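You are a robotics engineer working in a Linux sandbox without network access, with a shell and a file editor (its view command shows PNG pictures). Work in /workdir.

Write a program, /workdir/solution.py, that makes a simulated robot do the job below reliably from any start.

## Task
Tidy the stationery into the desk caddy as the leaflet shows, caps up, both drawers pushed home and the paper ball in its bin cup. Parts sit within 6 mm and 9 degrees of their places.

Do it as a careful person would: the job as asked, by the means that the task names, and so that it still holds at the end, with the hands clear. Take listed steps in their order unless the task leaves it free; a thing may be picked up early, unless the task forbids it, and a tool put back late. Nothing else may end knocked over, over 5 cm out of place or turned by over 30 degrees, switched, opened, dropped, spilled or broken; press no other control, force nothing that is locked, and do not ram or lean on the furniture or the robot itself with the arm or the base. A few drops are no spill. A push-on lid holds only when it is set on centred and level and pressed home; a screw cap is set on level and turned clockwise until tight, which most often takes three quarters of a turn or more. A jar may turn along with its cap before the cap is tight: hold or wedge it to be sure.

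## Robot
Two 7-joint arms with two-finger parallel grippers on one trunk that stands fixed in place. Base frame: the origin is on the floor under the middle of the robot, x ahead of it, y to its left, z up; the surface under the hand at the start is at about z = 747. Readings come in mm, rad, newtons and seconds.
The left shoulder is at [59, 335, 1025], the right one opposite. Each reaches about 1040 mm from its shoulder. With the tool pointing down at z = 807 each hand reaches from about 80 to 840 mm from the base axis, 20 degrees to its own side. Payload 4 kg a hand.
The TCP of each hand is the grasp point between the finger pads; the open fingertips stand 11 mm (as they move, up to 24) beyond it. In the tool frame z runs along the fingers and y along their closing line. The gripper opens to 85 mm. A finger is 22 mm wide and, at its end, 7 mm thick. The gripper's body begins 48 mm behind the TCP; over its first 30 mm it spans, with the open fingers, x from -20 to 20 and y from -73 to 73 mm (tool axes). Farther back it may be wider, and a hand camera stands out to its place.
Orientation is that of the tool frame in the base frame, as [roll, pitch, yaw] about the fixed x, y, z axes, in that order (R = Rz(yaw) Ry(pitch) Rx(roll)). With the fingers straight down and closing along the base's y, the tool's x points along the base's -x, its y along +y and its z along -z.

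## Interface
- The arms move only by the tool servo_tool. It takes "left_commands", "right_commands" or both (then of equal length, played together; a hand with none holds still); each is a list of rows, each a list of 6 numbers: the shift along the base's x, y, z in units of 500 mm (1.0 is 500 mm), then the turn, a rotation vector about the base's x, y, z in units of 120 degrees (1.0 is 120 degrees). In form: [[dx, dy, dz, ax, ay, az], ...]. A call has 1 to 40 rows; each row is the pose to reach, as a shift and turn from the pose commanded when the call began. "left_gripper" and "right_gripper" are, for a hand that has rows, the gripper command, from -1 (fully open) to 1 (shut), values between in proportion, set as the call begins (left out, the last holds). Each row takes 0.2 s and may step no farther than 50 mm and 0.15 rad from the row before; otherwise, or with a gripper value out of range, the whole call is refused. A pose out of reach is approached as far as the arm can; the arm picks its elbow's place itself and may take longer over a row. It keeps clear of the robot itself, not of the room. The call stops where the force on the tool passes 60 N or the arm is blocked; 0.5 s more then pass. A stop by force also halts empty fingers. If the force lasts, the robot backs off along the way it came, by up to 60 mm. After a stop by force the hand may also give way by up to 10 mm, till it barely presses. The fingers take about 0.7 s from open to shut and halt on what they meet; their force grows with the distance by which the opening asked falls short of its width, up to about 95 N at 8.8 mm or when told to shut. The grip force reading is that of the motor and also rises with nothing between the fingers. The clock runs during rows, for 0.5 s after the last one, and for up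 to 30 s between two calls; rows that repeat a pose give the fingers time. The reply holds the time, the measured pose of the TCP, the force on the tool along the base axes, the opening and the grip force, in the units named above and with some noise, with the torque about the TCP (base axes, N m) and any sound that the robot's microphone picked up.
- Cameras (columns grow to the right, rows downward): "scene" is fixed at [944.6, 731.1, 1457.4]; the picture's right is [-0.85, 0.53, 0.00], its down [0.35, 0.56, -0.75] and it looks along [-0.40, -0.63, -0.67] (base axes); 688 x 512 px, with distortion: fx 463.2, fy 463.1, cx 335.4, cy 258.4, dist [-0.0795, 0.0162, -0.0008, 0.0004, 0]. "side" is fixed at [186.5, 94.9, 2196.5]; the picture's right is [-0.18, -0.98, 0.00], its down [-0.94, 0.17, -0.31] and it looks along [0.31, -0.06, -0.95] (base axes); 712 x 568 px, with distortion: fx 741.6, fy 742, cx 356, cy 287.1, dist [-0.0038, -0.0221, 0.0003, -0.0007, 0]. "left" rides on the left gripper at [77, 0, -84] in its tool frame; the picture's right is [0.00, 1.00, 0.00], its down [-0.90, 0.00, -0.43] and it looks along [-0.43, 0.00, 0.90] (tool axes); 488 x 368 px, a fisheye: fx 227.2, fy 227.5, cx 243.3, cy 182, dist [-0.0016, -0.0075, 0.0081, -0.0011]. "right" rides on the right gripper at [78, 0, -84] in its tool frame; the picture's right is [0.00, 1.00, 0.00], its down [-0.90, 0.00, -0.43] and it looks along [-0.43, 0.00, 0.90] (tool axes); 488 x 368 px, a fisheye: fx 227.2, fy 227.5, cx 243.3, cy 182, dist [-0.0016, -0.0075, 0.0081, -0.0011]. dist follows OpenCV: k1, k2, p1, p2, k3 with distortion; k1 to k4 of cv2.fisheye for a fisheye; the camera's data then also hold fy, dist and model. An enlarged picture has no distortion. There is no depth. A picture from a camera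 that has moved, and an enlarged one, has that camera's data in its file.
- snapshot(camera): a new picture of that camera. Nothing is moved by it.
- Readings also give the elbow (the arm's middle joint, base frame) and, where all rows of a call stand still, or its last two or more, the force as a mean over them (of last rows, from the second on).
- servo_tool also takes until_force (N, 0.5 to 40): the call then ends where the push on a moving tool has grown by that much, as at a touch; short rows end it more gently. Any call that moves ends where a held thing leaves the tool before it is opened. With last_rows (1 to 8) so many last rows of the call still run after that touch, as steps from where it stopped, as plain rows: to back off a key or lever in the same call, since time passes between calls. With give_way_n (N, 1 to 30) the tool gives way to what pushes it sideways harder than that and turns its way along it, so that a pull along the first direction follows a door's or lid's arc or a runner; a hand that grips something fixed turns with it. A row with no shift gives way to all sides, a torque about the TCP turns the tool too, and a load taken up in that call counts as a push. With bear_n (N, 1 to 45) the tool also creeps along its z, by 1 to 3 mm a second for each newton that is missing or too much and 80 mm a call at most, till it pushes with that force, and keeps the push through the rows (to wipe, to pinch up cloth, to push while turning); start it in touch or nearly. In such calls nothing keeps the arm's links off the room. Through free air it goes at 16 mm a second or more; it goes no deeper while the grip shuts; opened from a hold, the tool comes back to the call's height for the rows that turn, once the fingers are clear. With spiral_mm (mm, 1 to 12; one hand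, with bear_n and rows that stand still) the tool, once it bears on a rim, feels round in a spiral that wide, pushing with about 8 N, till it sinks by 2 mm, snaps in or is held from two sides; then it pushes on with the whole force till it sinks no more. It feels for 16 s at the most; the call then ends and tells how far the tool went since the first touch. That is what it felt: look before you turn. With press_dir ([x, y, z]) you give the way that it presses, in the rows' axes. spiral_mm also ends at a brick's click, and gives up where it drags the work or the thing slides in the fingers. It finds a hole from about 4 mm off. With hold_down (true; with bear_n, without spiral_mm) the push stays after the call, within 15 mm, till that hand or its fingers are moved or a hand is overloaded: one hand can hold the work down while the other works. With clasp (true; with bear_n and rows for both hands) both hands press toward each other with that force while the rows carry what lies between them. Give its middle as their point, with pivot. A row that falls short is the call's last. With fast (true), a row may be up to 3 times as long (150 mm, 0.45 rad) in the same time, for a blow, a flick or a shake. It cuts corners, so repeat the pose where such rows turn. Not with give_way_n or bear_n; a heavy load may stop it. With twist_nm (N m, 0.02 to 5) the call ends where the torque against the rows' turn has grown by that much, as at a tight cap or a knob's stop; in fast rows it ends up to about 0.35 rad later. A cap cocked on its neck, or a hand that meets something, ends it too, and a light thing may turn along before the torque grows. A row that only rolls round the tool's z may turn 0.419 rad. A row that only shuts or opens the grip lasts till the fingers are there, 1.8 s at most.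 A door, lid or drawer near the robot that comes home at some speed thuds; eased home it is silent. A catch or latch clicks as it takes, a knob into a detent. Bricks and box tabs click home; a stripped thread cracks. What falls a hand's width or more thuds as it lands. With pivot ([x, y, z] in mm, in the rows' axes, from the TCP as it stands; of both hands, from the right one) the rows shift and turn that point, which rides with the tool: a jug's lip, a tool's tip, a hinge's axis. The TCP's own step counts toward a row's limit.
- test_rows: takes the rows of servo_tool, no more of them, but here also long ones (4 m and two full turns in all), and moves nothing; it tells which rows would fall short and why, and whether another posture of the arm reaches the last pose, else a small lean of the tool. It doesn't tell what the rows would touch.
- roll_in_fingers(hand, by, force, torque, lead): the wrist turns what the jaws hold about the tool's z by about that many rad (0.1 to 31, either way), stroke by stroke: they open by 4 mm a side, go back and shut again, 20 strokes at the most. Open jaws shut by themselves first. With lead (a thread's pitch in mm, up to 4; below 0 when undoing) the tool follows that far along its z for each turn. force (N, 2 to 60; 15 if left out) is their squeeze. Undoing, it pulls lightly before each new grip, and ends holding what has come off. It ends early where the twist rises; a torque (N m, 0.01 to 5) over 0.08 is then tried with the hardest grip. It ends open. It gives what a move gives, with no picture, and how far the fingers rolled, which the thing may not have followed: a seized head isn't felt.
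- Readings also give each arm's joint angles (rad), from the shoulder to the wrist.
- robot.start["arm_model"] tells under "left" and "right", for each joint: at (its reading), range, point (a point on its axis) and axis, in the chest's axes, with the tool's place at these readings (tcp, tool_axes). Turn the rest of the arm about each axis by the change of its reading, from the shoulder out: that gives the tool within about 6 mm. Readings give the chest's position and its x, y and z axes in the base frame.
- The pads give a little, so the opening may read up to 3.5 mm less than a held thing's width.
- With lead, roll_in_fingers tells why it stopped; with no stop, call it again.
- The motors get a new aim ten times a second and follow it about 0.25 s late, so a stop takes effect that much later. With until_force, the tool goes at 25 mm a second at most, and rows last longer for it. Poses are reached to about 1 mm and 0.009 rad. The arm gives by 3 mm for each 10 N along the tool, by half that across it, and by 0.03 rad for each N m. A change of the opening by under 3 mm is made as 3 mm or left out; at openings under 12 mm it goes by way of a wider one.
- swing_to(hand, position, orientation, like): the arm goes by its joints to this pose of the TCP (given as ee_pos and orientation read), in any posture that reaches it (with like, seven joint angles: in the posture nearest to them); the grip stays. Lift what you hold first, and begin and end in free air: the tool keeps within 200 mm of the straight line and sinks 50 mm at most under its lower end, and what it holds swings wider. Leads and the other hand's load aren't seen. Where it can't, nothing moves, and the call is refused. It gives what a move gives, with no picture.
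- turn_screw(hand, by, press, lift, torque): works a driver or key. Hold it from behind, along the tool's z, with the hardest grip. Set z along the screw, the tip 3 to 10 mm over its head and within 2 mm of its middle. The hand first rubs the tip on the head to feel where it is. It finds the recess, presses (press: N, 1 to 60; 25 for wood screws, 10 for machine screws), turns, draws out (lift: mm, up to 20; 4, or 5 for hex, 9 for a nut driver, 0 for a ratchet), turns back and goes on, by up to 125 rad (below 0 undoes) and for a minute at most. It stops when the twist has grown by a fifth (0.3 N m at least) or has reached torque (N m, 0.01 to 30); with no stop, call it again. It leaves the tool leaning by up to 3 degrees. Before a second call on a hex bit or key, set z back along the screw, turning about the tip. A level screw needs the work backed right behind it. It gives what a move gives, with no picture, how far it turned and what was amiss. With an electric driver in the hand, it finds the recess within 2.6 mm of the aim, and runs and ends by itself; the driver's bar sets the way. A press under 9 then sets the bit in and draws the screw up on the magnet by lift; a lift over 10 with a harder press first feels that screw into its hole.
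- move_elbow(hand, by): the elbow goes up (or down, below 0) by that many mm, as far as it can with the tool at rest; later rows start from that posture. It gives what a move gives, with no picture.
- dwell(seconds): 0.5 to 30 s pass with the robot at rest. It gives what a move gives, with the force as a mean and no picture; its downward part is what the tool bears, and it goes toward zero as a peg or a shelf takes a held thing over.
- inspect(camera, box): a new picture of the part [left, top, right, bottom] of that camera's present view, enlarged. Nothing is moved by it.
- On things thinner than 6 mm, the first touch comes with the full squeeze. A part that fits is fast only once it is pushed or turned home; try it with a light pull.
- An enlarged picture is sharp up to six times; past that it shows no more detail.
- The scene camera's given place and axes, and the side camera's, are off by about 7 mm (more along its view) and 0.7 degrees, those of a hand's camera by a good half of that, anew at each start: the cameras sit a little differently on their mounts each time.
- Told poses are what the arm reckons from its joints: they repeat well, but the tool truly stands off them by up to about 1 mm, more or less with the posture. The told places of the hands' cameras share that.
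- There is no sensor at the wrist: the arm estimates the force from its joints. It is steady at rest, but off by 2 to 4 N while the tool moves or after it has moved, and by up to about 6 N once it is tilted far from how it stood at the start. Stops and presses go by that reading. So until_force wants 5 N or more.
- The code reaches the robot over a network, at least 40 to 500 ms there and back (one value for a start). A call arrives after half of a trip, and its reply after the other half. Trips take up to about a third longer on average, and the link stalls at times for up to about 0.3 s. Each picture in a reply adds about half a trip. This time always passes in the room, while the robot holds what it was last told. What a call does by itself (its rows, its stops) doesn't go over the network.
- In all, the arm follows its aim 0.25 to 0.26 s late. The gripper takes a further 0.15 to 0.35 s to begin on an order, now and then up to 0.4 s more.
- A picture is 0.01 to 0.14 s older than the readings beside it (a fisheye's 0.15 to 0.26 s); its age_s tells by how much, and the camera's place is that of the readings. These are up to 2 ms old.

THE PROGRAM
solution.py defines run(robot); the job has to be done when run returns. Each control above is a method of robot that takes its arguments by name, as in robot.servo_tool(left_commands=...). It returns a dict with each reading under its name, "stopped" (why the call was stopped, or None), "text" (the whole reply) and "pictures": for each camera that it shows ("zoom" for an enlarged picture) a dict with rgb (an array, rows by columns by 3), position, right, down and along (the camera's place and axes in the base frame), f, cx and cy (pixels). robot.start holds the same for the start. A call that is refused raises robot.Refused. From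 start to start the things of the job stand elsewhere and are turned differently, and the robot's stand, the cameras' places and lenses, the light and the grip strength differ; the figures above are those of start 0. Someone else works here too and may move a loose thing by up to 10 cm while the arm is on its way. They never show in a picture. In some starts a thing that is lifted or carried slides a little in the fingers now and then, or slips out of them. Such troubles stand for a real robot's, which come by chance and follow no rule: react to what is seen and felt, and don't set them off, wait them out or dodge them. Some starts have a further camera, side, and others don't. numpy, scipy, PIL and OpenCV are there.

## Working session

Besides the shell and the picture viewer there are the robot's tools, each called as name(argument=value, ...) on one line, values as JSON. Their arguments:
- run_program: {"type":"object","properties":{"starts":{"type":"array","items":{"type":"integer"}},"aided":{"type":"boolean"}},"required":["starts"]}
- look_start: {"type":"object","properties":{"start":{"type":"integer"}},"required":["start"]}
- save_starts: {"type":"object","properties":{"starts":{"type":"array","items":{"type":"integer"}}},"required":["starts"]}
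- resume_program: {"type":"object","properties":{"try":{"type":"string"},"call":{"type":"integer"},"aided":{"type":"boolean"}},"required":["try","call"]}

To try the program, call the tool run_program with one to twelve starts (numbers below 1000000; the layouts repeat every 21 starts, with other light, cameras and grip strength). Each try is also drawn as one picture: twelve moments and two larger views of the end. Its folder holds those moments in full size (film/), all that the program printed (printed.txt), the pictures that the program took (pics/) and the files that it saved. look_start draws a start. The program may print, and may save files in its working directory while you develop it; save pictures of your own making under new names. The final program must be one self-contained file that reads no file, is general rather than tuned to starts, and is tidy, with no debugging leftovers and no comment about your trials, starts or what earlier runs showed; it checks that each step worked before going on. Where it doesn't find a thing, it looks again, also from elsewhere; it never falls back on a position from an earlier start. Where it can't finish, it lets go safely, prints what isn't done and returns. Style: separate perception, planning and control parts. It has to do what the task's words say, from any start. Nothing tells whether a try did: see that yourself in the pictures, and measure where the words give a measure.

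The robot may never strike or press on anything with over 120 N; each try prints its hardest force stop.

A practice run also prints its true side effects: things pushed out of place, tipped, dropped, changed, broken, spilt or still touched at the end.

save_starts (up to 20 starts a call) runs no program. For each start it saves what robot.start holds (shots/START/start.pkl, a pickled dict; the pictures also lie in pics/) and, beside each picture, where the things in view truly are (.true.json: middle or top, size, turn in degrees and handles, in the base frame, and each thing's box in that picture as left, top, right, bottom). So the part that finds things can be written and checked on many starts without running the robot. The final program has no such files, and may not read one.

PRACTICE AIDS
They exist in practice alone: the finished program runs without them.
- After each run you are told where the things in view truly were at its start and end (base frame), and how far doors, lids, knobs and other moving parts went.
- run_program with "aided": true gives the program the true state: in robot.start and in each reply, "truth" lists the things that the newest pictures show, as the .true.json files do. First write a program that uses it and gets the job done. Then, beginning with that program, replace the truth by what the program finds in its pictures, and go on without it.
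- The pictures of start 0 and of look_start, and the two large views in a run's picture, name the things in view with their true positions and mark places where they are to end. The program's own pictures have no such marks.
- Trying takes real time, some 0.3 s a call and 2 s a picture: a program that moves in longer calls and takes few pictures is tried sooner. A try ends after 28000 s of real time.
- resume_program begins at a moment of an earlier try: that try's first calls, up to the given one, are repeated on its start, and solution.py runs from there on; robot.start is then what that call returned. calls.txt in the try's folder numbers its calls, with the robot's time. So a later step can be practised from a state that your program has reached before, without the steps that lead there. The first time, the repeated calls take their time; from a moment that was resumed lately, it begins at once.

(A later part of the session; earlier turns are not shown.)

```bash
cd /workdir && cat src/40_arm.py src/42_grips.py src/44_plan.py
```

```text
# ======================================================================================
# Planning
# ======================================================================================

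def fingertip(width):
    """How far the fingertips stand beyond the TCP at an opening."""
    return 57.5 * np.sqrt(1 - ((np.asarray(width) / 2 - 5.7) / 57.5) ** 2) - 33.0


# Balls (x, y, z, radius) of a finger, from the middle of its pad's end, and of the hand, in the tool's frame.
FINGER = np.r_[as_balls(grid((-10.5, 10.5), (0.5, 7), [-0.5]), 0.5),
               as_balls(grid((-7.25, 0, 7.25), [3.75], np.arange(-3.75, -35, -7.5)), 3.75),
               as_balls(grid([0], [7.5], (-13, -23, -33)), 7), as_balls(grid((-6, 6), [12], [-44]), 11)]
HAND = np.array([(0, 0, -69, 22), (0, -22, -90, 23), (0, 22, -90, 23), (-41, 0, -93, 21), (-41, 0, -112, 21),
                 (0, 0, -122, 42), (0, 0, -160, 42), (0, 0, -200, 44), (48, 0, -116, 20), (58, -26, -157, 33),
                 (58, 26, -157, 33), (0, 0, -250, 54), (78, 0, -99, 26), (0, 0, -309, 66)], float)
LOWEST = [0, 2, -2, -1]


def hand_balls(width):
    """Balls (..., n, 4) that cover a hand at the given openings, in the tool's frame."""
    width = np.minimum(width, 85.0)[..., None, None]
    pad = width / 2 * np.array([0, 1, 0, 0]) + fingertip(width) * np.array([0, 0, 1, 0])
    knuckle, hinge = pad + (0, 17, -53, 16), (0, 46, -79, 17) + width * np.array([0, 0.156, 0, 0])
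    links = [knuckle + share * (hinge - knuckle) for share in (0, 0.33, 0.67, 1)]
    struts = [(1 - share) * (pad + (x, 9, -46, 9)) + share * np.array([x, 14, -58, 10])
              for x in (-11, 11) for share in (0, 0.5)]
    finger = np.concatenate([pad + FINGER, *links, *struts], -2)
    return np.concatenate([finger, finger * (1, -1, 1, 1), np.broadcast_to(HAND, width.shape[:-2] + HAND.shape)], -2)


class Arm:
    """Kinematics of one arm: a ball-jointed shoulder and wrist with an elbow between them."""

    SWIVELS = np.radians([-40, -20, 0, 20, 40, 60])    # of the elbow, outward from straight up

    def __init__(self, side, start):
        model = start["arm_model"][side]
        chest = frame(np.array(start["chest axes"]).T, start["chest position"])
        self.side = side
        self.outward = 1 if side == "left" else -1
        self.low, self.high = np.array(model["range"]).T
        self.points = apply(chest, model["point"])
        self.axes = unit(np.array(model["axis"]) @ chest[:3, :3].T)
        tool_axes = Rotation.from_matrix(np.array(model["tool_axes"]).T).as_matrix()
        self.tool = chest @ frame(tool_axes, model["tcp"])
        self.tool, self.points, self.axes = self.forward(-np.array(model["at"]))
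        self.signs = np.sign(self.axes[:, 1] + self.axes[:, 2])
        self.shoulder = self.points[1]
        self.upper, self.fore = np.diff(self.points[[1, 3, 5], 2])
        self.hand = self.tool[2, 3] - self.points[5, 2]
        self.reach = self.upper + self.fore - 6
        self.camera = inverse(told_pose(start, side)) @ camera_pose(start["pictures"][side])

    def forward(self, joints):
        """Tool pose, and a point and the direction of each joint's axis, for joints (..., 7)."""
        joints = np.asarray(joints, float)
        rotation = np.broadcast_to(np.eye(3), joints.shape[:-1] + (3, 3))
        origin = np.zeros(joints.shape[:-1] + (3,))
        points, axes = [], []
        for i, (point, axis) in enumerate(zip(self.points, self.axes)):
            points.append(origin + rotation @ point)
            axes.append(rotation @ axis)
            rotation = rotation @ turn(axis, joints[..., i])
            origin = points[-1] - rotation @ point
        return frame(rotation, origin) @ self.tool, np.stack(points, -2), np.stack(axes, -2)

    def wrist(self, tools):
        return tools[..., :3, 3] - self.hand * tools[..., :3, 2]

    def postures(self, tools):
        """Nearly exact joint angles (n, postures, 7) for tool poses (n, 4, 4), and what each costs."""
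        line = self.wrist(tools) - self.shoulder
        span = np.linalg.norm(line, axis=-1)
        along = line / span[:, None]
        up = unit(EZ - along * along[:, 2:])
        out = np.cross(up, along) * self.outward
        ahead = np.minimum((span ** 2 + self.upper ** 2 - self.fore ** 2) / (2 * span), self.upper - 1e-3)
        radius = np.sqrt(self.upper ** 2 - ahead ** 2)
        swivel = self.SWIVELS[:, None]
        elbow = (along * ahead[:, None])[:, None] + radius[:, None, None] * (
            up[:, None] * np.cos(swivel) + out[:, None] * np.sin(swivel))
        upper, fore = unit(elbow), unit(line[:, None] - elbow)
        hinge = unit(np.cross(upper, fore))
        bend = np.arccos(np.clip(np.sum(upper * fore, -1), -1, 1))
        shoulder = np.stack([np.cross(hinge, upper), hinge, upper], -1)
        wrist = np.stack([np.cross(hinge, fore), hinge, fore], -2) @ (tools[:, None, :3, :3] @ self.tool[:3, :3].T)
        inner = np.concatenate([self._ball(shoulder, 1), bend[..., None]], -1)
        joints = np.concatenate([np.concatenate([inner, self._ball(wrist, b)], -1) for b in (1, -1)], 1) * self.signs
        cost = self.strain(joints) + np.tile(0.6 * (self.SWIVELS - 0.2) ** 2, 2)
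        cost[span > self.reach] = np.inf
        return joints, cost

    @staticmethod
    def _ball(rotation, sign):
        """The z, y, z angles of a ball joint."""
        return np.stack([np.arctan2(sign * rotation[..., 1, 2], sign * rotation[..., 0, 2]),
                         sign * np.arccos(np.clip(rotation[..., 2, 2], -1, 1)),
                         np.arctan2(sign * rotation[..., 2, 1], -sign * rotation[..., 2, 0])], -1)

    def strain(self, joints):
        """How awkward postures are: near a limit, stretched, with a straight wrist or a twisted shoulder."""
        room = np.minimum(joints - self.low, self.high - joints)
        cost = np.sum(4 * np.clip(0.5 - room, 0, None) ** 2, -1)
        cost += 8 * np.clip(0.35 - np.abs(joints[..., 5]), 0, None) ** 2
        cost += 4 * np.clip(0.75 - joints[..., 3], 0, None) ** 2
        cost += 0.3 * np.sum(np.clip(np.abs(joints[..., [0, 2, 4]]) - 1.5, 0, None) ** 2, -1)
        return np.where(room.min(-1) > 0.14, cost, np.inf)

    def solve(self, tools, joints, rounds=6):
        """Joint angles near `joints` that reach `tools` exactly, and whether they do within the limits."""
        joints = np.array(joints, float)
        for _ in range(rounds):
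            now, points, axes = self.forward(joints)
            spin = Rotation.from_matrix((tools[..., :3, :3] @ np.swapaxes(now[..., :3, :3], -1, -2)).reshape(-1, 3, 3))
            miss = np.concatenate([(tools[..., :3, 3] - now[..., :3, 3]) / 300,
                                   spin.as_rotvec().reshape(joints.shape[:-1] + (3,))], -1)
            slope = np.concatenate([np.cross(axes, now[..., None, :3, 3] - points) / 300, axes], -1)
            normal = np.swapaxes(slope, -1, -2) @ slope + 1e-4 * np.eye(6)
            joints += np.clip((slope @ np.linalg.solve(normal, miss[..., None]))[..., 0], -0.4, 0.4)
        room = np.minimum(joints - self.low, self.high - joints).min(-1)
        return joints, (np.abs(miss).max(-1) < 0.003) & (room > 0.06)

    def link_balls(self, joints):
        """The tool's pose and balls over the forearm and the outer half of the upper arm."""
        tool, points, _ = self.forward(joints)
        shoulder, elbow, wrist = (points[..., i:i + 1, :] for i in (1, 3, 5))
        shares = np.linspace(0, 0.8, 5)[:, None]
        return tool, as_balls(np.concatenate([elbow + 0.7 * shares[1:] * (shoulder - elbow),
                                              elbow + shares * (wrist - elbow)], -2), 64.0)

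    def balls(self, joints, load):
        """Balls over the whole arm; `load` are those that ride with the tool."""
        tool, links = self.link_balls(joints)
        return np.concatenate([carried(tool, load), links], -2)

    def solids(self, joints, width):
        """The arm as a few coarse solids, for the other arm to keep clear of."""
        tool, points, _ = self.forward(joints)
        half = width / 2 + 9
        solids = (block((-11, -half, -25), (11, half, fingertip(width))) + block((-20, -72, -100), (20, 72, -25))
                  + block((-55, -50, -185), (96, 50, -82)) + block((-52, -52, -360), (52, 52, -185), True)).placed(tool)
        for start, end in ((points[1], points[3]), (points[3], points[5])):
            link = block((-58, -58, -50), (58, 58, np.linalg.norm(end - start) + 50), True)
            solids += link.placed(frame(aligning(EZ, end - start), start))
        return solids
GAP = 5.0          # between a pad and the part while the fingers come and go
BACK_OFF = 55.0    # of the open hand along its fingers, before and after a grip


@dataclass
class Grips:
    """Ways to hold a part: the tool's poses in the part's frame, the widths held and what each costs."""
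    tools: np.ndarray
    widths: np.ndarray
    costs: np.ndarray

    def __add__(self, other):
        return Grips(np.r_[self.tools, other.tools], np.r_[self.widths, other.widths], np.r_[self.costs, other.costs])


def pinch_grips(part, axis, low, high):
    """Tool pose, width and cost of each sound grip that closes along an axis on the part between two corners."""
    solids, centre = part.shape.bulk.placed(np.eye(4), part.scale), part.shape.centre * part.scale
    corners = np.array(solids.bounds())
    low, high = np.maximum(corners[0], np.multiply(low, part.scale)), np.minimum(corners[1], np.multiply(high, part.scale))
    points = grid(*([0] if along else np.linspace(a + 0.4, b - 0.4, int((b - a) / 1.6) + 2)
                    for a, b, along in zip(low, high, axis)))
    first, last = low @ axis, high @ axis
    enter, leave = np.clip(solids.spans(points + first * axis, points + last * axis), 0, 1) * (last - first) + first
    near, far = np.where(enter < leave, enter, np.inf).min(0), np.where(enter < leave, leave, -np.inf).max(0)
    points, near, far = points[near < far], near[near < far], far[near < far]
    for forward in turn(axis, np.radians(np.arange(0, 360, 15))) @ np.roll(axis, 1):
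        side = np.cross(axis, forward)
        u, v = points @ side, points @ forward
        moving = np.abs(forward) > 0.1
        limit = np.where(forward > 0, corners[1], -corners[0])[moving] - 2.0 - 11 * np.abs(side[moving])
        count = int(max(np.ptp(u) - 14, 0) / 9) // 2 * 2 + 1
        for across in (u.min() + u.max()) / 2 + np.linspace(-1, 1, count) * (count > 1) * (np.ptp(u) / 2 - 6):
            strip = np.abs(u - across) < 11
            deepest = np.min((limit - across * (side * np.sign(forward))[moving]) / np.abs(forward[moving]))
            for tip in np.unique(np.minimum(v[strip].min() + np.array([11, 16, 24, 36]), deepest)):
                under = strip & (v < tip) & (v > tip - 37)
                if under.sum() < 8:
                    continue
                left, right = near[under].min(), far[under].max()
                touch = points[under & (near < left + 0.4) & (far > right - 0.4)]
                if len(touch) < 10 or not 8 < right - left < 66:
                    continue
                bearing = touch.mean(0)
                spread = np.sqrt(np.sum(np.var(touch, 0)))
                lever = np.linalg.norm(np.cross(centre - bearing, axis))
                margin = min(tip - bearing @ forward, 13 - abs(bearing @ side - across))
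                cost = (1.5 + 0.05 * lever) / spread + 0.25 * max(6 - margin, 0)
                position = across * side + (tip - fingertip(right - left)) * forward + (left + right) / 2 * axis
                yield frame(np.c_[side, axis, forward], position), right - left, cost


def all_grips(part):
    """The grips on a part with which nothing but the pads touches it, with the camera on either side."""
    found = [grip for axis, box in part.kind.pinches for grip in pinch_grips(part, axis, *box) if grip[2] < 1.8]
    tools, widths, costs = (np.array(column) for column in zip(*found))
    both = Grips(tools, widths, costs) + Grips(tools @ frame(turn(EZ, np.pi)), widths, costs)
    solids = part.shape.bulk.placed(np.eye(4), part.scale)
    free = solids.clearance(carried(both.tools, hand_balls(both.widths + 3)), 2).min(-1) > 0.9
    free &= solids.clearance(carried(both.tools, hand_balls(both.widths + 2 * GAP)), 2).min(-1) > 0.9
    return Grips(both.tools[free], both.widths[free], both.costs[free])


def pushes(drawer):
    """Tool poses, in a drawer's frame, at which the shut fingers just touch the end of its knob."""
    solids = drawer.shape.solids.placed(np.eye(4), drawer.scale)
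    angles = np.radians(grid(np.arange(0, 360, 30), (0, 15, 30, 45, 60), np.arange(0, 360, 30)))
    angles = angles[(angles[:, 1] > 0) | (angles[:, 0] == 0)]
    axes = Rotation.from_euler("ZYZ", angles).as_matrix() @ turn(EX, np.pi)
    axes = axes[axes[:, 1, 2] > -0.1]
    tools = frame(axes, np.array([0, -90, 16]) * drawer.scale - (fingertip(0) - 6) * axes[:, :, 2])
    balls = hand_balls(0.0)
    for _ in range(8):
        clearances = solids.clearance(carried(tools, balls))
        tools = shifted(tools, clearances.min(-1)[:, None] * EY)
    touching = np.take_along_axis(carried(tools, balls), clearances.argmin(-1)[:, None, None], 1)[:, 0]
    return tools[(clearances.min(-1) < 0.2) & (np.abs(touching[:, 0]) < 4.5) & (touching[:, 2] < 29)]
@dataclass
class Stop:
    """A pose at which a part is taken up or let go, with the offsets by which it leaves there."""
    pose: np.ndarray
    cost: float = 0.0
    out: float = None     # in the caddy: how far short of its seat
    lane: np.ndarray = None


@dataclass
class Reach:
    """One hand at one stop."""
    stop: Stop
    side: str
    tool: np.ndarray
    width: float


@dataclass
class Hold:
    """A part in a hand, with its pose in the tool's frame."""
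    side: str
    part: Thing
    inside: np.ndarray
    width: float


class Planner:
    """Finds how to get a part to a goal, by way of the desk where one grip can't do it."""

    REGRIP = 2.5

    def __init__(self, arms, desk):
        self.arms, self.desk = arms, desk
        self._grips = {}

    def grips(self, part):
        if part not in self._grips:
            self._grips[part] = all_grips(part)
        return self._grips[part]

    def seats(self, part):
        """The stops in the caddy. A drawer may be let go part way in, the ball above the cup's floor."""
        return [Stop(self.desk.seat(part, out), 0.01 * out, out) for out in part.kind.outs]

    def spots(self, part, solids, count=12):
        """Free places on the desk that both hands reach well, spread apart."""
        hull = cv2.convexHull(self.desk.ground.astype(np.float32))
        points = grid(np.arange(380, 720, 20), np.arange(-480, 481, 20), [self.desk.level + 15])
        points = points[[cv2.pointPolygonTest(hull, tuple(point[:2]), True) > 0 for point in points]]
        room = solids.clearance(as_balls(points, part.radius), 90)
        costs = 0.008 * (90 - room) + 0.001 * np.linalg.norm(points[:, :2] - (500, 0), axis=1)
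        chosen = []
        for i in np.argsort(costs):
            if room[i] > 4 and len(chosen) < count and all(np.linalg.norm(points[i] - points[j]) > 75 for j in chosen):
                chosen.append(i)
        return points[chosen] - 15 * EZ, costs[chosen]

    def rests(self, part, solids):
        """The stops at which a part may be set down on the desk."""
        kind, stops = part.kind, []
        spots, costs = self.spots(part, solids)
        level = kind.slides and part.pose[2, 2] > 0.9
        for rank, up in enumerate(kind.ups[:1 if level else kind.steady]):
            count = 12 // min(kind.turns, 12) if abs(up[2]) else 12
            for pose in part.resting(up, np.arange(count) * np.pi / 6):
                stops += [Stop(shifted(pose, spot), cost + 0.3 * (rank > 0)) for spot, cost in zip(spots, costs)]
        return stops

    def lane(self, part, stop, ignored=()):
        """The offsets along which a part leaves a stop for free air; None if something stands in that way."""
        desk, corners = self.desk, [np.zeros(3)]
        if stop.out is not None:
            corners.append(desk.way(part) * (part.kind.depth * part.scale - stop.out + 14))
        around, skin = desk.obstacles(part, *ignored), part.skin(stop.pose)
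        for rise in range(0 if corners[-1][2] else 45, 150, 15):
            top = corners[-1] + rise * EZ
            if around.clearance(skin + np.r_[top, 0]).min() > 10:
                break
        lane = np.array(corners + [top])
        if stop.out is not None:
            swept = skin + as_balls(along(lane, 12))[:, None]
            seated = [other for other in desk.parts if other.seated]
            if desk.solids(part, desk.caddy, *seated, *ignored).clearance(swept).min() < 5:
                return None
        return lane

    def rate(self, arm, tools, widths, lane, solids, opening=2 * GAP):
        """Postures at the lane's end and their costs, for a hand that works at each of the tool poses."""
        joints, costs = np.zeros((len(tools), 2 * len(arm.SWIVELS), 7)), np.full((len(tools), 2 * len(arm.SWIVELS)), np.inf)
        back = -tools[:, None, :3, 2] * np.linspace(0, BACK_OFF, 4)[:, None] * (opening > 0)
        offsets = np.broadcast_to(along(lane, 18), (len(tools),) + along(lane, 18).shape)
        room, alive = np.full(len(tools), 8.0), np.arange(len(tools))
        for extra, shifts in ((opening, back[:, :1]), (opening, back[:, 1:]), (0, offsets)):
            balls = carried(tools[alive], hand_balls(widths[alive] + extra))[:, None] + as_balls(shifts[alive])[:, :, None]
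            floor = np.min(balls[..., 2] - balls[..., 3], (1, 2), initial=np.inf) - self.desk.level
            room[alive] = np.minimum(room[alive], solids.clearance(balls, 8).min((1, 2), initial=8))
            alive = alive[(room[alive] > 0.8) & (floor > 0.8)]
        if len(alive):
            poses = [shifted(tools[alive], shift) for shift in (back[alive, -1], *lane)]
            found, strains = (np.array(column) for column in zip(*map(arm.postures, poses)))
            strain = strains.max(0) + 0.3 * np.ptp(found, axis=0).max(-1) ** 2
            strain[np.ptp(found, axis=0).max(-1) > 1.1] = np.inf
            strain[solids.clearance(arm.link_balls(found[1])[1], 15).min(-1) < 12] = np.inf
            joints[alive], costs[alive] = found[-1], strain + 1.5 * (1 - room[alive, None] / 8) ** 2
        return joints, costs

    def guess(self, part, grips, stops):
        """A lower bound on the cost of each twin of each grip of each hand at each stop."""
        held = part.kind.twins[:, None] @ grips.tools
        low = carried(held, hand_balls(grips.widths)[:, LOWEST])
        bounds = np.full((len(stops), len(self.arms)) + held.shape[:2], np.inf, np.float32)
        for bound, stop in zip(bounds, stops):
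            down = held[..., :3, 2] @ -stop.pose[2, :3]
            fit_ = down > -0.1
            fit_[fit_] = np.min(low[fit_] @ np.r_[stop.pose[2, :3], -1], -1) + stop.pose[2, 3] > self.desk.level + 0.8
            tools = stop.pose @ held[fit_]
            for row, arm in zip(bound, self.arms.values()):
                span = np.linalg.norm(arm.wrist(tools) - arm.shoulder, axis=-1)
                row[fit_] = np.where(span < arm.reach, 0.8 * (1 - down[fit_]) + (span / arm.reach) ** 12, np.inf)
            yield bound

    def push(self, drawer, stroke):
        """The side, and the pose of the tool with shut fingers, that best push a drawer home over a stroke."""
        desk = self.desk
        tools = desk.seat(drawer) @ pushes(drawer)
        lane = np.array([np.zeros(3), stroke * desk.way(drawer), stroke * desk.way(drawer) + 50 * EZ])
        costs = [self.rate(arm, tools, np.zeros(len(tools)), lane, desk.obstacles(drawer), 0)[1].min(-1)
                 + 0.5 * (1 + tools[:, :3, 2] @ desk.way(drawer)) for arm in self.arms.values()]
        hand, best = np.unravel_index(np.argmin(costs), np.shape(costs))
        if not np.isfinite(np.min(costs)):
            raise Setback(f"no room to push the {drawer.kind.name}")
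        return list(self.arms)[hand], tools[best]

    def blockers(self, part):
        """The fewest loose parts that have to go before a part can be brought to its seat."""
        if self.plan(part, self.seats(part))[0]:
            return []
        mouth = self.desk.seat(part, 100)[:3, 3]
        going = sorted((other for other in self.desk.loose() if other is not part),
                       key=lambda other: -min(np.linalg.norm(other.middle - site) for site in (mouth, part.middle)))
        cost = self.plan(part, self.seats(part), ignored=going)[1]
        for other in list(going):
            fewer = [each for each in going if each is not other]
            if self.plan(part, self.seats(part), ignored=fewer)[1] <= cost + self.REGRIP + 1:
                going = fewer
        return going[::-1]

    def plan(self, part, goals, hold=None, ignored=()):
        """The reaches, in turn taking up and letting go, that bring the part to one of the goals, and their cost."""
        grips, solids = self.grips(part), self.desk.obstacles(part, *ignored)
        if hold:
            grips = grips + Grips(inverse(hold.inside)[None], np.array([hold.width]), np.zeros(1))
        search = Regrips(self, part, grips, solids, ignored)
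        start = None if hold else search.add([Stop(part.pose)])[0]
        first = np.full((len(self.arms), len(grips.costs)), np.inf if hold else 0.0)
        if hold:
            first[list(self.arms).index(hold.side), -1] = 0
        ends = search.add(goals)
        reaches, cost = search.best(start, first.ravel(), [], ends)
        if cost > self.REGRIP + 3:
            between = search.add(self.rests(part, self.desk.obstacles(part)))
            reaches, cost = search.best(start, first.ravel(), between, ends)
        return reaches, cost


def along(corners, step):
    """Points at most a step apart on the lines through the corners."""
    pieces = [np.linspace(a, b, int(np.linalg.norm(b - a) / step) + 2)[1:] for a, b in zip(corners, corners[1:])]
    return np.concatenate([corners[:1], *pieces])


class Regrips:
    """A cheapest-way search over stops and holds (a hand with a grip) that checks only what it comes to use."""

    def __init__(self, planner, part, grips, solids, ignored):
        self.planner, self.part, self.grips, self.solids, self.ignored = planner, part, grips, solids, ignored
        self.stops = []
        self.costs = np.zeros((0, len(planner.arms) * len(grips.costs)), np.float32)
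        self.twins = np.zeros(self.costs.shape, np.int8)     # the best twin, or -1 while unchecked
        self.hold_costs = np.tile(grips.costs, len(planner.arms)).astype(np.float32)
        self.bounds = []

    def add(self, stops):
        costs = [bound.min(1).ravel() for bound in self.planner.guess(self.part, self.grips, stops)]
        self.costs = np.r_[self.costs, np.reshape(costs, (-1, self.costs.shape[1]))]
        self.twins = np.r_[self.twins, np.full((len(stops), self.costs.shape[1]), -1, np.int8)]
        self.stops += stops
        return list(range(len(self.stops) - len(stops), len(self.stops)))

    def check(self, index, holds):
        """Replaces the guessed costs of some holds at a stop by the true ones."""
        stop, count = self.stops[index], len(self.grips.costs)
        if stop.lane is None:
            stop.lane = self.planner.lane(self.part, stop, self.ignored)
        if stop.lane is None:
            self.costs[index], self.twins[index] = np.inf, 0
            return
        bounds = next(self.planner.guess(self.part, self.grips, [stop]))
        for hand, arm in enumerate(self.planner.arms.values()):
            grips = holds[holds // count == hand] % count
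            costs = bounds[hand][:, grips]
            twin, column = np.nonzero(np.isfinite(costs))
            tools = stop.pose @ self.part.kind.twins[twin] @ self.grips.tools[grips[column]]
            costs[twin, column] += self.planner.rate(arm, tools, self.grips.widths[grips[column]], stop.lane,
                                                     self.solids)[1].min(-1)
            self.costs[index, hand * count + grips] = costs.min(0)
            self.twins[index, hand * count + grips] = costs.argmin(0)

    def cheapest(self, start, first, between, ends):
        """The cheapest chain as things are known: its links (stop, hold, cost of each hold there) and its cost."""
        fixed = np.array([stop.cost for stop in self.stops], np.float32)[:, None]
        so_far = [(first if start is None else self.costs[start]) + self.hold_costs]
        arrivals, middle = [], self.costs[between]
        for _ in range(3 if between else 0):
            arrivals.append((so_far[-1] + middle).min(1, keepdims=True) + fixed[between] + self.planner.REGRIP)
            so_far.append((arrivals[-1] + middle).min(0) + self.hold_costs)
        totals = np.array(so_far)[:, None] + (self.costs[ends] + fixed[ends])
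        layer, end, hold = np.unravel_index(totals.argmin(), totals.shape)
        links = [(ends[end], hold, totals[layer, end])]
        for layer in range(layer, 0, -1):
            row = np.argmin(arrivals[layer - 1][:, 0] + middle[:, hold])
            links.append((between[row], hold, links[-1][2] - so_far[layer] + middle[row] + self.hold_costs))
            hold = np.argmin(so_far[layer - 1] + middle[row])
            links.append((between[row], hold, so_far[layer - 1] + middle[row]))
        if start is not None:
            links.append((start, hold, links[-1][2]))
        return links[::-1], totals.min()

    def best(self, start, first, between, ends):
        for _ in range(400):
            with np.errstate(invalid="ignore"):
                links, cost = self.cheapest(start, first, between, ends)
            unchecked = [link for link in links if self.twins[link[:2]] < 0]
            if not np.isfinite(cost):
                break
            if not unchecked:
                return [self.reach(index, hold) for index, hold, _ in links], float(cost)
            outer = [link for link in unchecked if link[0] not in between]
            for index, hold, merits in outer or unchecked:
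                open_ = np.flatnonzero((self.twins[index] < 0) & np.isfinite(merits))
                batch = (300 if outer else 60) // int(np.sqrt(self.part.kind.turns))
                self.check(index, np.union1d(open_[np.argsort(merits[open_])[:batch]], [hold]))
        return None, np.inf

    def reach(self, index, hold):
        hand, grip = divmod(hold, len(self.grips.costs))
        stop = self.stops[index]
        tool = stop.pose @ self.part.kind.twins[self.twins[index, hold]] @ self.grips.tools[grip]
        return Reach(stop, list(self.planner.arms)[hand], tool, self.grips.widths[grip])
```

```bash
cd /workdir && cat src/46_route.py src/60_hands.py
```

```text
class Router:
    """Finds ways through free air, in joint space, for one arm and the balls that ride with its tool."""

    MARGIN = 20.0
    LEVERS = np.array([700, 750, 450, 550, 300, 380, 130])    # mm that the hand may move for a radian

    def __init__(self, arm, load, solids, level):
        self.arm, self.load, self.solids, self.level = arm, load, solids, level

    def _room(self, balls):
        return np.minimum(self.solids.clearance(balls, self.MARGIN + 1), balls[..., 2] - balls[..., 3] - self.level).min(-1)

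    def room(self, joints):
        return self._room(self.arm.balls(joints, self.load))

    def hand_room(self, tools):
        return self._room(carried(tools, self.load))

    @classmethod
    def length(cls, first, second):
        return np.linalg.norm((second - first) * cls.LEVERS, axis=-1)

    def gate(self, tool):
        """The pose straight above the tool's at which free air begins, or as near to that as is safe."""
        rises = np.arange(0, 121, 10.0)
        rooms = self.hand_room(shifted(np.broadcast_to(tool, (len(rises), 4, 4)), rises[:, None] * EZ))
        passable = np.minimum.accumulate(rooms) > min(rooms[0], 3.0) - 0.5
        return shifted(tool, rises[np.argmax(np.minimum(rooms, self.MARGIN) * passable - 0.02 * rises)] * EZ)

    def vias(self, start, goal, count, spread):
        """Postures in free air round the straight way, most of them higher and nearer to the shoulder."""
        rng = np.random.default_rng(count)
        joints = start + rng.uniform(-0.3, 1.3, (count, 1)).clip(0, 1) * (goal - start)
        joints += rng.normal(0, spread, joints.shape) * rng.random((count, 1))
        tools = self.arm.forward(joints)[0]
        inward = unit((self.arm.shoulder - tools[:, :3, 3]) * (1, 1, 0))
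        shifts = rng.random((count, 1)) ** 2 * 200 * inward + rng.uniform(20, 260, (count, 1)) * EZ
        joints = self.arm.solve(shifted(tools, shifts), joints, 4)[0]
        joints = joints[np.isfinite(self.arm.strain(joints)) & (joints[:, 3] > 0.3)]
        return joints[self.room(joints) > self.MARGIN]

    def route(self, start, goal):
        """The postures to pass from start to goal, the goal last; None if no way is found."""
        ends = np.array([start, goal])
        end_rooms = self.room(ends)

        def free(first, second):
            joints = np.linspace(first, second, int(self.length(first, second) / 16) + 3)
            near_ends = np.min(end_rooms - 1 + 0.1 * self.length(joints[:, None], ends), 1)
            need = np.minimum(near_ends, self.MARGIN - 1)
            return all(np.all(self.room(joints[pick]) > need[pick]) for pick in (slice(2, None, 5), slice(None)))

        if free(start, goal):
            return [goal]
        for count, spread in ((40, 0.1), (120, 0.9)):
            nodes = np.r_[ends, self.vias(start, goal, count, spread)]
            lengths = self.length(nodes[:, None], nodes) + 60
            known = np.zeros(lengths.shape, bool)
            for _ in range(3 * count):
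                before = dijkstra(lengths, indices=1, return_predecessors=True)[1]
                if before[0] < 0:
                    break
                path = [0]
                while path[-1] != 1:
                    path.append(before[path[-1]])
                for a, b in zip(path, path[1:]):
                    if not known[a, b] and not free(nodes[a], nodes[b]):
                        lengths[a, b] = lengths[b, a] = np.inf
                        break
                    known[a, b] = known[b, a] = True
                else:
                    return list(nodes[path[1:]])
        return None


SIGHT = turn(EY, np.radians(-6)) @ EZ     # the middle of what a hand camera sees past its fingers


def viewpoints(arm, centre, distances):
    """Tool poses (eyes, rolls, 4, 4) from which the arm's camera looks at a point, and those eyes."""
    azimuth, elevation, distance = grid(np.radians(np.arange(0, 360, 15)), np.radians((15, 28, 42, 57, 72, 85)), distances).T
    axes = turn(EZ, azimuth) @ turn(EY, -np.pi / 2 - elevation)
    eyes = centre - distance[:, None] * axes[:, :, 2]
    axes = axes[:, None] @ turn(EZ, np.radians(np.arange(0, 360, 45))) @ aligning(SIGHT, EZ)
    return frame(axes, eyes[:, None] - axes @ arm.camera[:3, 3]), eyes


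def unlike(views, centre):
    """A wish for sights (unit vectors from a point to an eye) that differ from those of earlier views."""
    earlier = np.reshape([unit(view.eye - centre) for view in views], (-1, 3))
    return lambda sights: 3 * np.clip(1 - np.arccos(np.abs(sights @ earlier.T).clip(0, 1)) / 1.1, 0, 1).max(1, initial=0)


def along_axis(axis, elevation):
    """A wish for sights from either end of a level axis, that many degrees above it."""
    level = unit(axis * (1, 1, 0))
    best = np.cos(np.radians(elevation)) * np.array([level, -level]) + np.sin(np.radians(elevation)) * EZ
    return lambda sights: 5 * (1 - np.max(sights @ best.T, 1))


def from_above(wish):
    return lambda sights: wish(sights) / 2 + 6 * (1 - sights[:, 2])


def across_grip(tool, own_sight):
    """A wish for the sights that tell most beside the holding hand's own: low, and along the line of the pads."""
    return lambda sights: along_axis(tool[:3, 1], 30)(sights) / 2 + 2 * (sights @ unit(own_sight)) ** 2
# ======================================================================================
# Control
# ======================================================================================

SIDES = ("left", "right")
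OTHER = dict(zip(SIDES, SIDES[::-1]))
HOLDING = 1.5    # N of grip force that tell of something between the fingers


class Setback(Exception):
    """A step didn't go as planned."""


class Refusal(Setback):
    """The robot declined a move, and nothing moved."""


class Hands:
    """The robot's arms, fingers and hand cameras."""

    def __init__(self, robot):
        self.robot, self.reading = robot, robot.start
        self.arms = {side: Arm(side, robot.start) for side in SIDES}
        self.cameras = {side: Camera() for side in SIDES}
        self.lenses = {side: robot.start["pictures"][side] for side in SIDES}
        self.aims = {side: self.pose(side) for side in SIDES}
        self.settled = True

    def pose(self, side):
        return told_pose(self.reading, side)

    def joints(self, side):
        return np.array(self.reading[side + "_joint angles"])

    def width(self, side):
        return self.reading[side + "_gripper_width"]

    def pinch(self, side):
        return self.reading[side + "_finger_force"]

    def eye(self, side):
        return (self.pose(side) @ self.arms[side].camera)[:3, 3]

    def balls(self, side):
        links = self.arms[side].link_balls(self.joints(side))[1]
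        return np.r_[carried(self.pose(side), hand_balls(self.width(side))), links]

    def _command(self, control, **arguments):
        """Gives why the robot stopped short, if it did."""
        try:
            self.reading = control(**arguments)
        except self.robot.Refused as refusal:
            dev_refused(self, arguments, refusal)  #DEV
            raise Refusal(f"the robot refused a move: {refusal}") from None
        self.settled = False
        dev_reply(self, control, arguments)  #DEV
        return self.reading["stopped"]

    def _aimed(self, side, target, stopped):
        """Reckons the commanded pose, which rows count from; the tool scatters round it by about a millimetre."""
        missed = step_between(target, self.pose(side))
        self.aims[side] = nudged(target, missed * (1 if stopped or np.linalg.norm(missed[:3]) > 2 else 0.3))
        return stopped

    def swing(self, side, joints, tool):
        angles = Rotation.from_matrix(tool[:3, :3]).as_euler("xyz")
        return self._aimed(side, tool, self._command(self.robot.swing_to, hand=side, position=tool[:3, 3].tolist(),
                                                     orientation=angles.tolist(), like=joints.tolist()))

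    def line(self, side, target, pace, force):
        """Moves the tool straight to a pose by `pace` mm a row, ending at a push of `force` N if one is given."""
        step = step_between(self.aims[side], target)
        count = min(int(max(np.linalg.norm(step[:3]), 150 * np.linalg.norm(step[3:])) / pace) + 1, 40)
        rows = np.linspace(0, 1, count + 1)[1:, None] * step / np.repeat([500, np.radians(120)], 3)
        arguments = {side + "_commands": rows.tolist()} | ({"until_force": force} if force else {})
        return self._aimed(side, target, self._command(self.robot.servo_tool, **arguments))

    def grip(self, side, width):
        command = float(np.clip(1 - width / 42.5, -1, 1))
        return self._command(self.robot.servo_tool, **{side + "_commands": [[0.0] * 6], side + "_gripper": command})

    def pixels(self, side, points):
        """Where points appear in the whole fisheye picture."""
        lens = self.lenses[side]
        x, y, z = apply(inverse(self.pose(side) @ self.arms[side].camera), points).T
        angle = np.arctan2(np.hypot(x, y), z)
        return lens["f"] * angle[:, None] * unit(np.c_[x, y]) + (lens["cx"], lens["cy"])

    def in_sight(self, side, points):
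        pixels = self.pixels(side, points)
        middle = np.array(self.lenses[side]["rgb"].shape[1::-1]) / 2
        return np.all(np.abs(pixels - middle) < np.minimum(middle - 4, 200), 1)

    def picture(self, side, box, distance):
        """An enlarged view of a box of the fisheye picture, for things about that far away."""
        if not self.settled:
            self._command(self.robot.dwell, seconds=0.5)
            self.settled = True
        reply = self.robot.inspect(camera=side, box=[int(edge) for edge in box])
        dev_picture(reply)  #DEV
        balls = np.concatenate([self.balls(each) for each in SIDES])
        return View(reply["pictures"]["zoom"], self.pose(side), self.cameras[side], balls, distance)

    def zoom(self, side, points):
        """An enlarged view of the points from where the hand is."""
        size = np.array(self.lenses[side]["rgb"].shape[1::-1])
        pixels = self.pixels(side, points).clip(np.maximum(size / 2 - 200, 0), np.minimum(size / 2 + 200, size))
        half = np.clip(np.ptp(pixels, axis=0).max() / 2 + 6, 38, size.min() / 2 - 10)
        middle = ((pixels.min(0) + pixels.max(0)) / 2).clip(half, size - half)
        return self.picture(side, np.r_[middle - half, middle + half], np.linalg.norm(points.mean(0) - self.eye(side)))


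class Mover:
    """Moves the hands clear of the things on the desk and of each other, and keeps track of what is held."""

    STRIDE = 0.9    # rad of a joint in one swing, so that the arm keeps to the planned way

    def __init__(self, hands, desk):
        self.hands, self.desk = hands, desk
        self.hold = None

    def holds(self, side):
        return self.hold is not None and self.hold.side == side

    def router(self, side, apart=0.0):
        """A router for one arm that keeps `apart` mm further off the other one; None leaves that one out."""
        hands, load, away = self.hands, hand_balls(self.hands.width(side)), []
        if self.holds(side):
            load, away = np.r_[load, self.hold.part.skin(self.hold.inside)], [self.hold.part]
        solids = self.desk.obstacles(*away)
        if apart is not None:
            other = OTHER[side]
            solids += hands.arms[other].solids(hands.joints(other), hands.width(other)).placed(np.eye(4), 1, apart)
        return Router(hands.arms[side], load, solids, self.desk.level)

    def _moved(self, side, stopped, expected=False):
        """Follows up a move: the held part rides along, unless it has left the fingers."""
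        if self.holds(side):
            part = self.hold.part
            part.pose = self.hands.pose(side) @ self.hold.inside
            if self.hands.pinch(side) < HOLDING:
                self.hold = None
                part.lose()
                raise Setback(f"the {part.kind.name} slipped out of the fingers")
        if stopped and not expected:
            raise Setback(f"the {side} arm was stopped: {stopped}")
        return stopped

    def line(self, side, target, pace=15.0, force=None, within=2.5):
        """Moves straight to a pose and makes good what is missed of it; gives whether a touch ended the move."""
        for _ in range(3):
            if self._moved(side, self.hands.line(side, target, pace, force), force is not None):
                return True
            distance, angle = gap(self.hands.pose(side), target)
            if distance + angle < within:
                break
        if distance + angle > within + 3:
            raise Setback(f"the {side} hand fell {distance:.0f} mm short")
        return False

    def rise(self, side):
        """Lifts the hand into free air."""
        gate = self.router(side).gate(self.hands.pose(side))
        if gap(gate, self.hands.pose(side))[0] > 1:
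            self.line(side, gate, within=4)

    def follow(self, side, route, tool):
        """Swings through the postures of a route that ends with the tool at a pose; gives False if that is refused."""
        for via in route:
            stride, start = self.STRIDE, self.hands.joints(side)
            while start is not via:
                count = int(np.abs(via - start).max() / stride) + 1
                joints = via if count == 1 else start + (via - start) / count
                pose = tool if joints is route[-1] else self.hands.arms[side].forward(joints)[0]
                try:
                    self._moved(side, self.hands.swing(side, joints, pose))
                    start = joints
                except Refusal:
                    if stride < self.STRIDE:
                        return False
                    stride /= 3
        return True

    def travel(self, side, tools, joints, apart=0.0, tries=3):
        """Goes to the first of some tool poses, each with a rough posture, that it finds a way to."""
        self.rise(side)
        router = self.router(side)
        joints, exact = self.hands.arms[side].solve(tools, joints)
        rooms = self.router(side, apart).room(joints)
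        roomy = rooms > np.minimum(self.router(side, None).hand_room(tools) - 1, Router.MARGIN - 5)
        for i in np.flatnonzero(exact & roomy)[:tries]:
            route = router.route(self.hands.joints(side), joints[i])
            if route and self.follow(side, route, tools[i]):
                return True
        return False

    def go(self, side, poses):
        """Goes to the first of the tool poses, in a posture from which straight moves lead through the others."""
        arm = self.hands.arms[side]
        gate = self.router(side, None).gate(poses[0])
        joints, costs = arm.postures(np.array([gate, *poses]))
        links = self.router(side, None).solids.clearance(arm.link_balls(joints)[1], 20).min((0, 2))
        costs = np.r_[costs[:1].clip(0, 6), costs[1:]].max(0) + 0.5 * np.ptp(joints, axis=0).max(-1) ** 2
        costs += Router.length(self.hands.joints(side), joints[0]) / 2500 + 0.1 * (20 - links)
        order = np.argsort(costs)[:np.count_nonzero(costs < costs.min() + 2.5)]
        gates = np.broadcast_to(gate, (len(order), 4, 4))
        if not len(order) or not self.travel(side, gates[:1], joints[0, order[:1]], 60):
            if not self.holds(OTHER[side]):
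                self.park(OTHER[side], gate)
            if not len(order) or not self.travel(side, gates, joints[0, order]):
                raise Setback(f"no way for the {side} hand")
        if gap(gate, poses[0])[0] > 1:
            self.line(side, poses[0])

    def park(self, side, busy=None):
        """Takes a hand up and out to its own side, away from a tool pose where the other one will work."""
        arm = self.hands.arms[side]
        places = grid((260, 360, 460), arm.outward * np.array([330, 450, 560]), self.desk.level + np.array([330, 450]))
        tools = frame(np.diag([1.0, -1, -1]), places)
        joints, costs = arm.postures(tools)
        costs += Router.length(self.hands.joints(side), joints) / 2500
        if busy is not None:
            costs += np.clip(600 - np.linalg.norm(places[:, :2] - busy[:2, 3], axis=1), 0, None)[:, None] / 40
        place, posture = np.unravel_index(np.argsort(costs, None)[:np.count_nonzero(np.isfinite(costs))], costs.shape)
        if not self.travel(side, tools[place], joints[place, posture]):
            raise Setback(f"no way to park the {side} hand")

    def hidden(self, points, eyes, sides, sought):
        """Which points the arms of those sides, or things other than the sought ones, hide from each eye."""
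        solids = self.desk.solids(*sought, grow=-1)
        balls = np.concatenate([self.hands.balls(side) for side in sides])
        return np.reshape([solids.hides(points, eye) | balls_hide(balls, points, eye) for eye in eyes], (-1, len(points)))

    def unseen(self, side, points, *sought):
        """The share of the points that a hand's camera can't see from where it is."""
        return np.mean(self.hidden(points, [self.hands.eye(side)], SIDES, sought)[0] | ~self.hands.in_sight(side, points))

    def face(self, points, sought, wish, sides, distances, staying):
        """Brings the camera of one of the hands to see the points on the sought things; gives its side.

        `wish` rates sights from the points to an eye; `staying` is what it costs to look from where a hand is.
        """
        hands, centre, options = self.hands, (points.min(0) + points.max(0)) / 2, []

        def merit(eyes, hidden):
            return 6 * hidden + np.linalg.norm(eyes - centre, axis=1) / 220 + wish(unit(eyes - centre))

        for side in sides:
            arm = hands.arms[side]
            options.append((merit(hands.eye(side)[None], self.unseen(side, points, *sought))[0] + staying, side, None, None))
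            tools, eyes = viewpoints(arm, centre, distances)
            joints, costs = arm.postures(tools.reshape(-1, 4, 4))
            costs = 0.5 * costs + Router.length(hands.joints(side), joints) / 1300 + 0.5
            useful = np.isfinite(costs).reshape(len(eyes), -1).any(1)
            merits = np.full(len(eyes), np.inf)
            merits[useful] = merit(eyes[useful], self.hidden(points, eyes[useful], [OTHER[side]], sought).mean(1))
            costs += np.repeat(merits, tools.shape[1])[:, None]
            best = np.argsort(costs, None)[:min(700, np.count_nonzero(np.isfinite(costs)))]
            pose, posture = np.unravel_index(best, costs.shape)
            roomy = self.router(side, 35).room(joints[pose, posture]) > Router.MARGIN
            options += [(costs[i, j], side, tools.reshape(-1, 4, 4)[i], joints[i, j])
                        for i, j in zip(pose[roomy][:12], posture[roomy])]
        for _, side, tool, joints in sorted(options, key=lambda option: option[0]):
            if tool is None or self.travel(side, tool[None], joints[None]):
                return side
```

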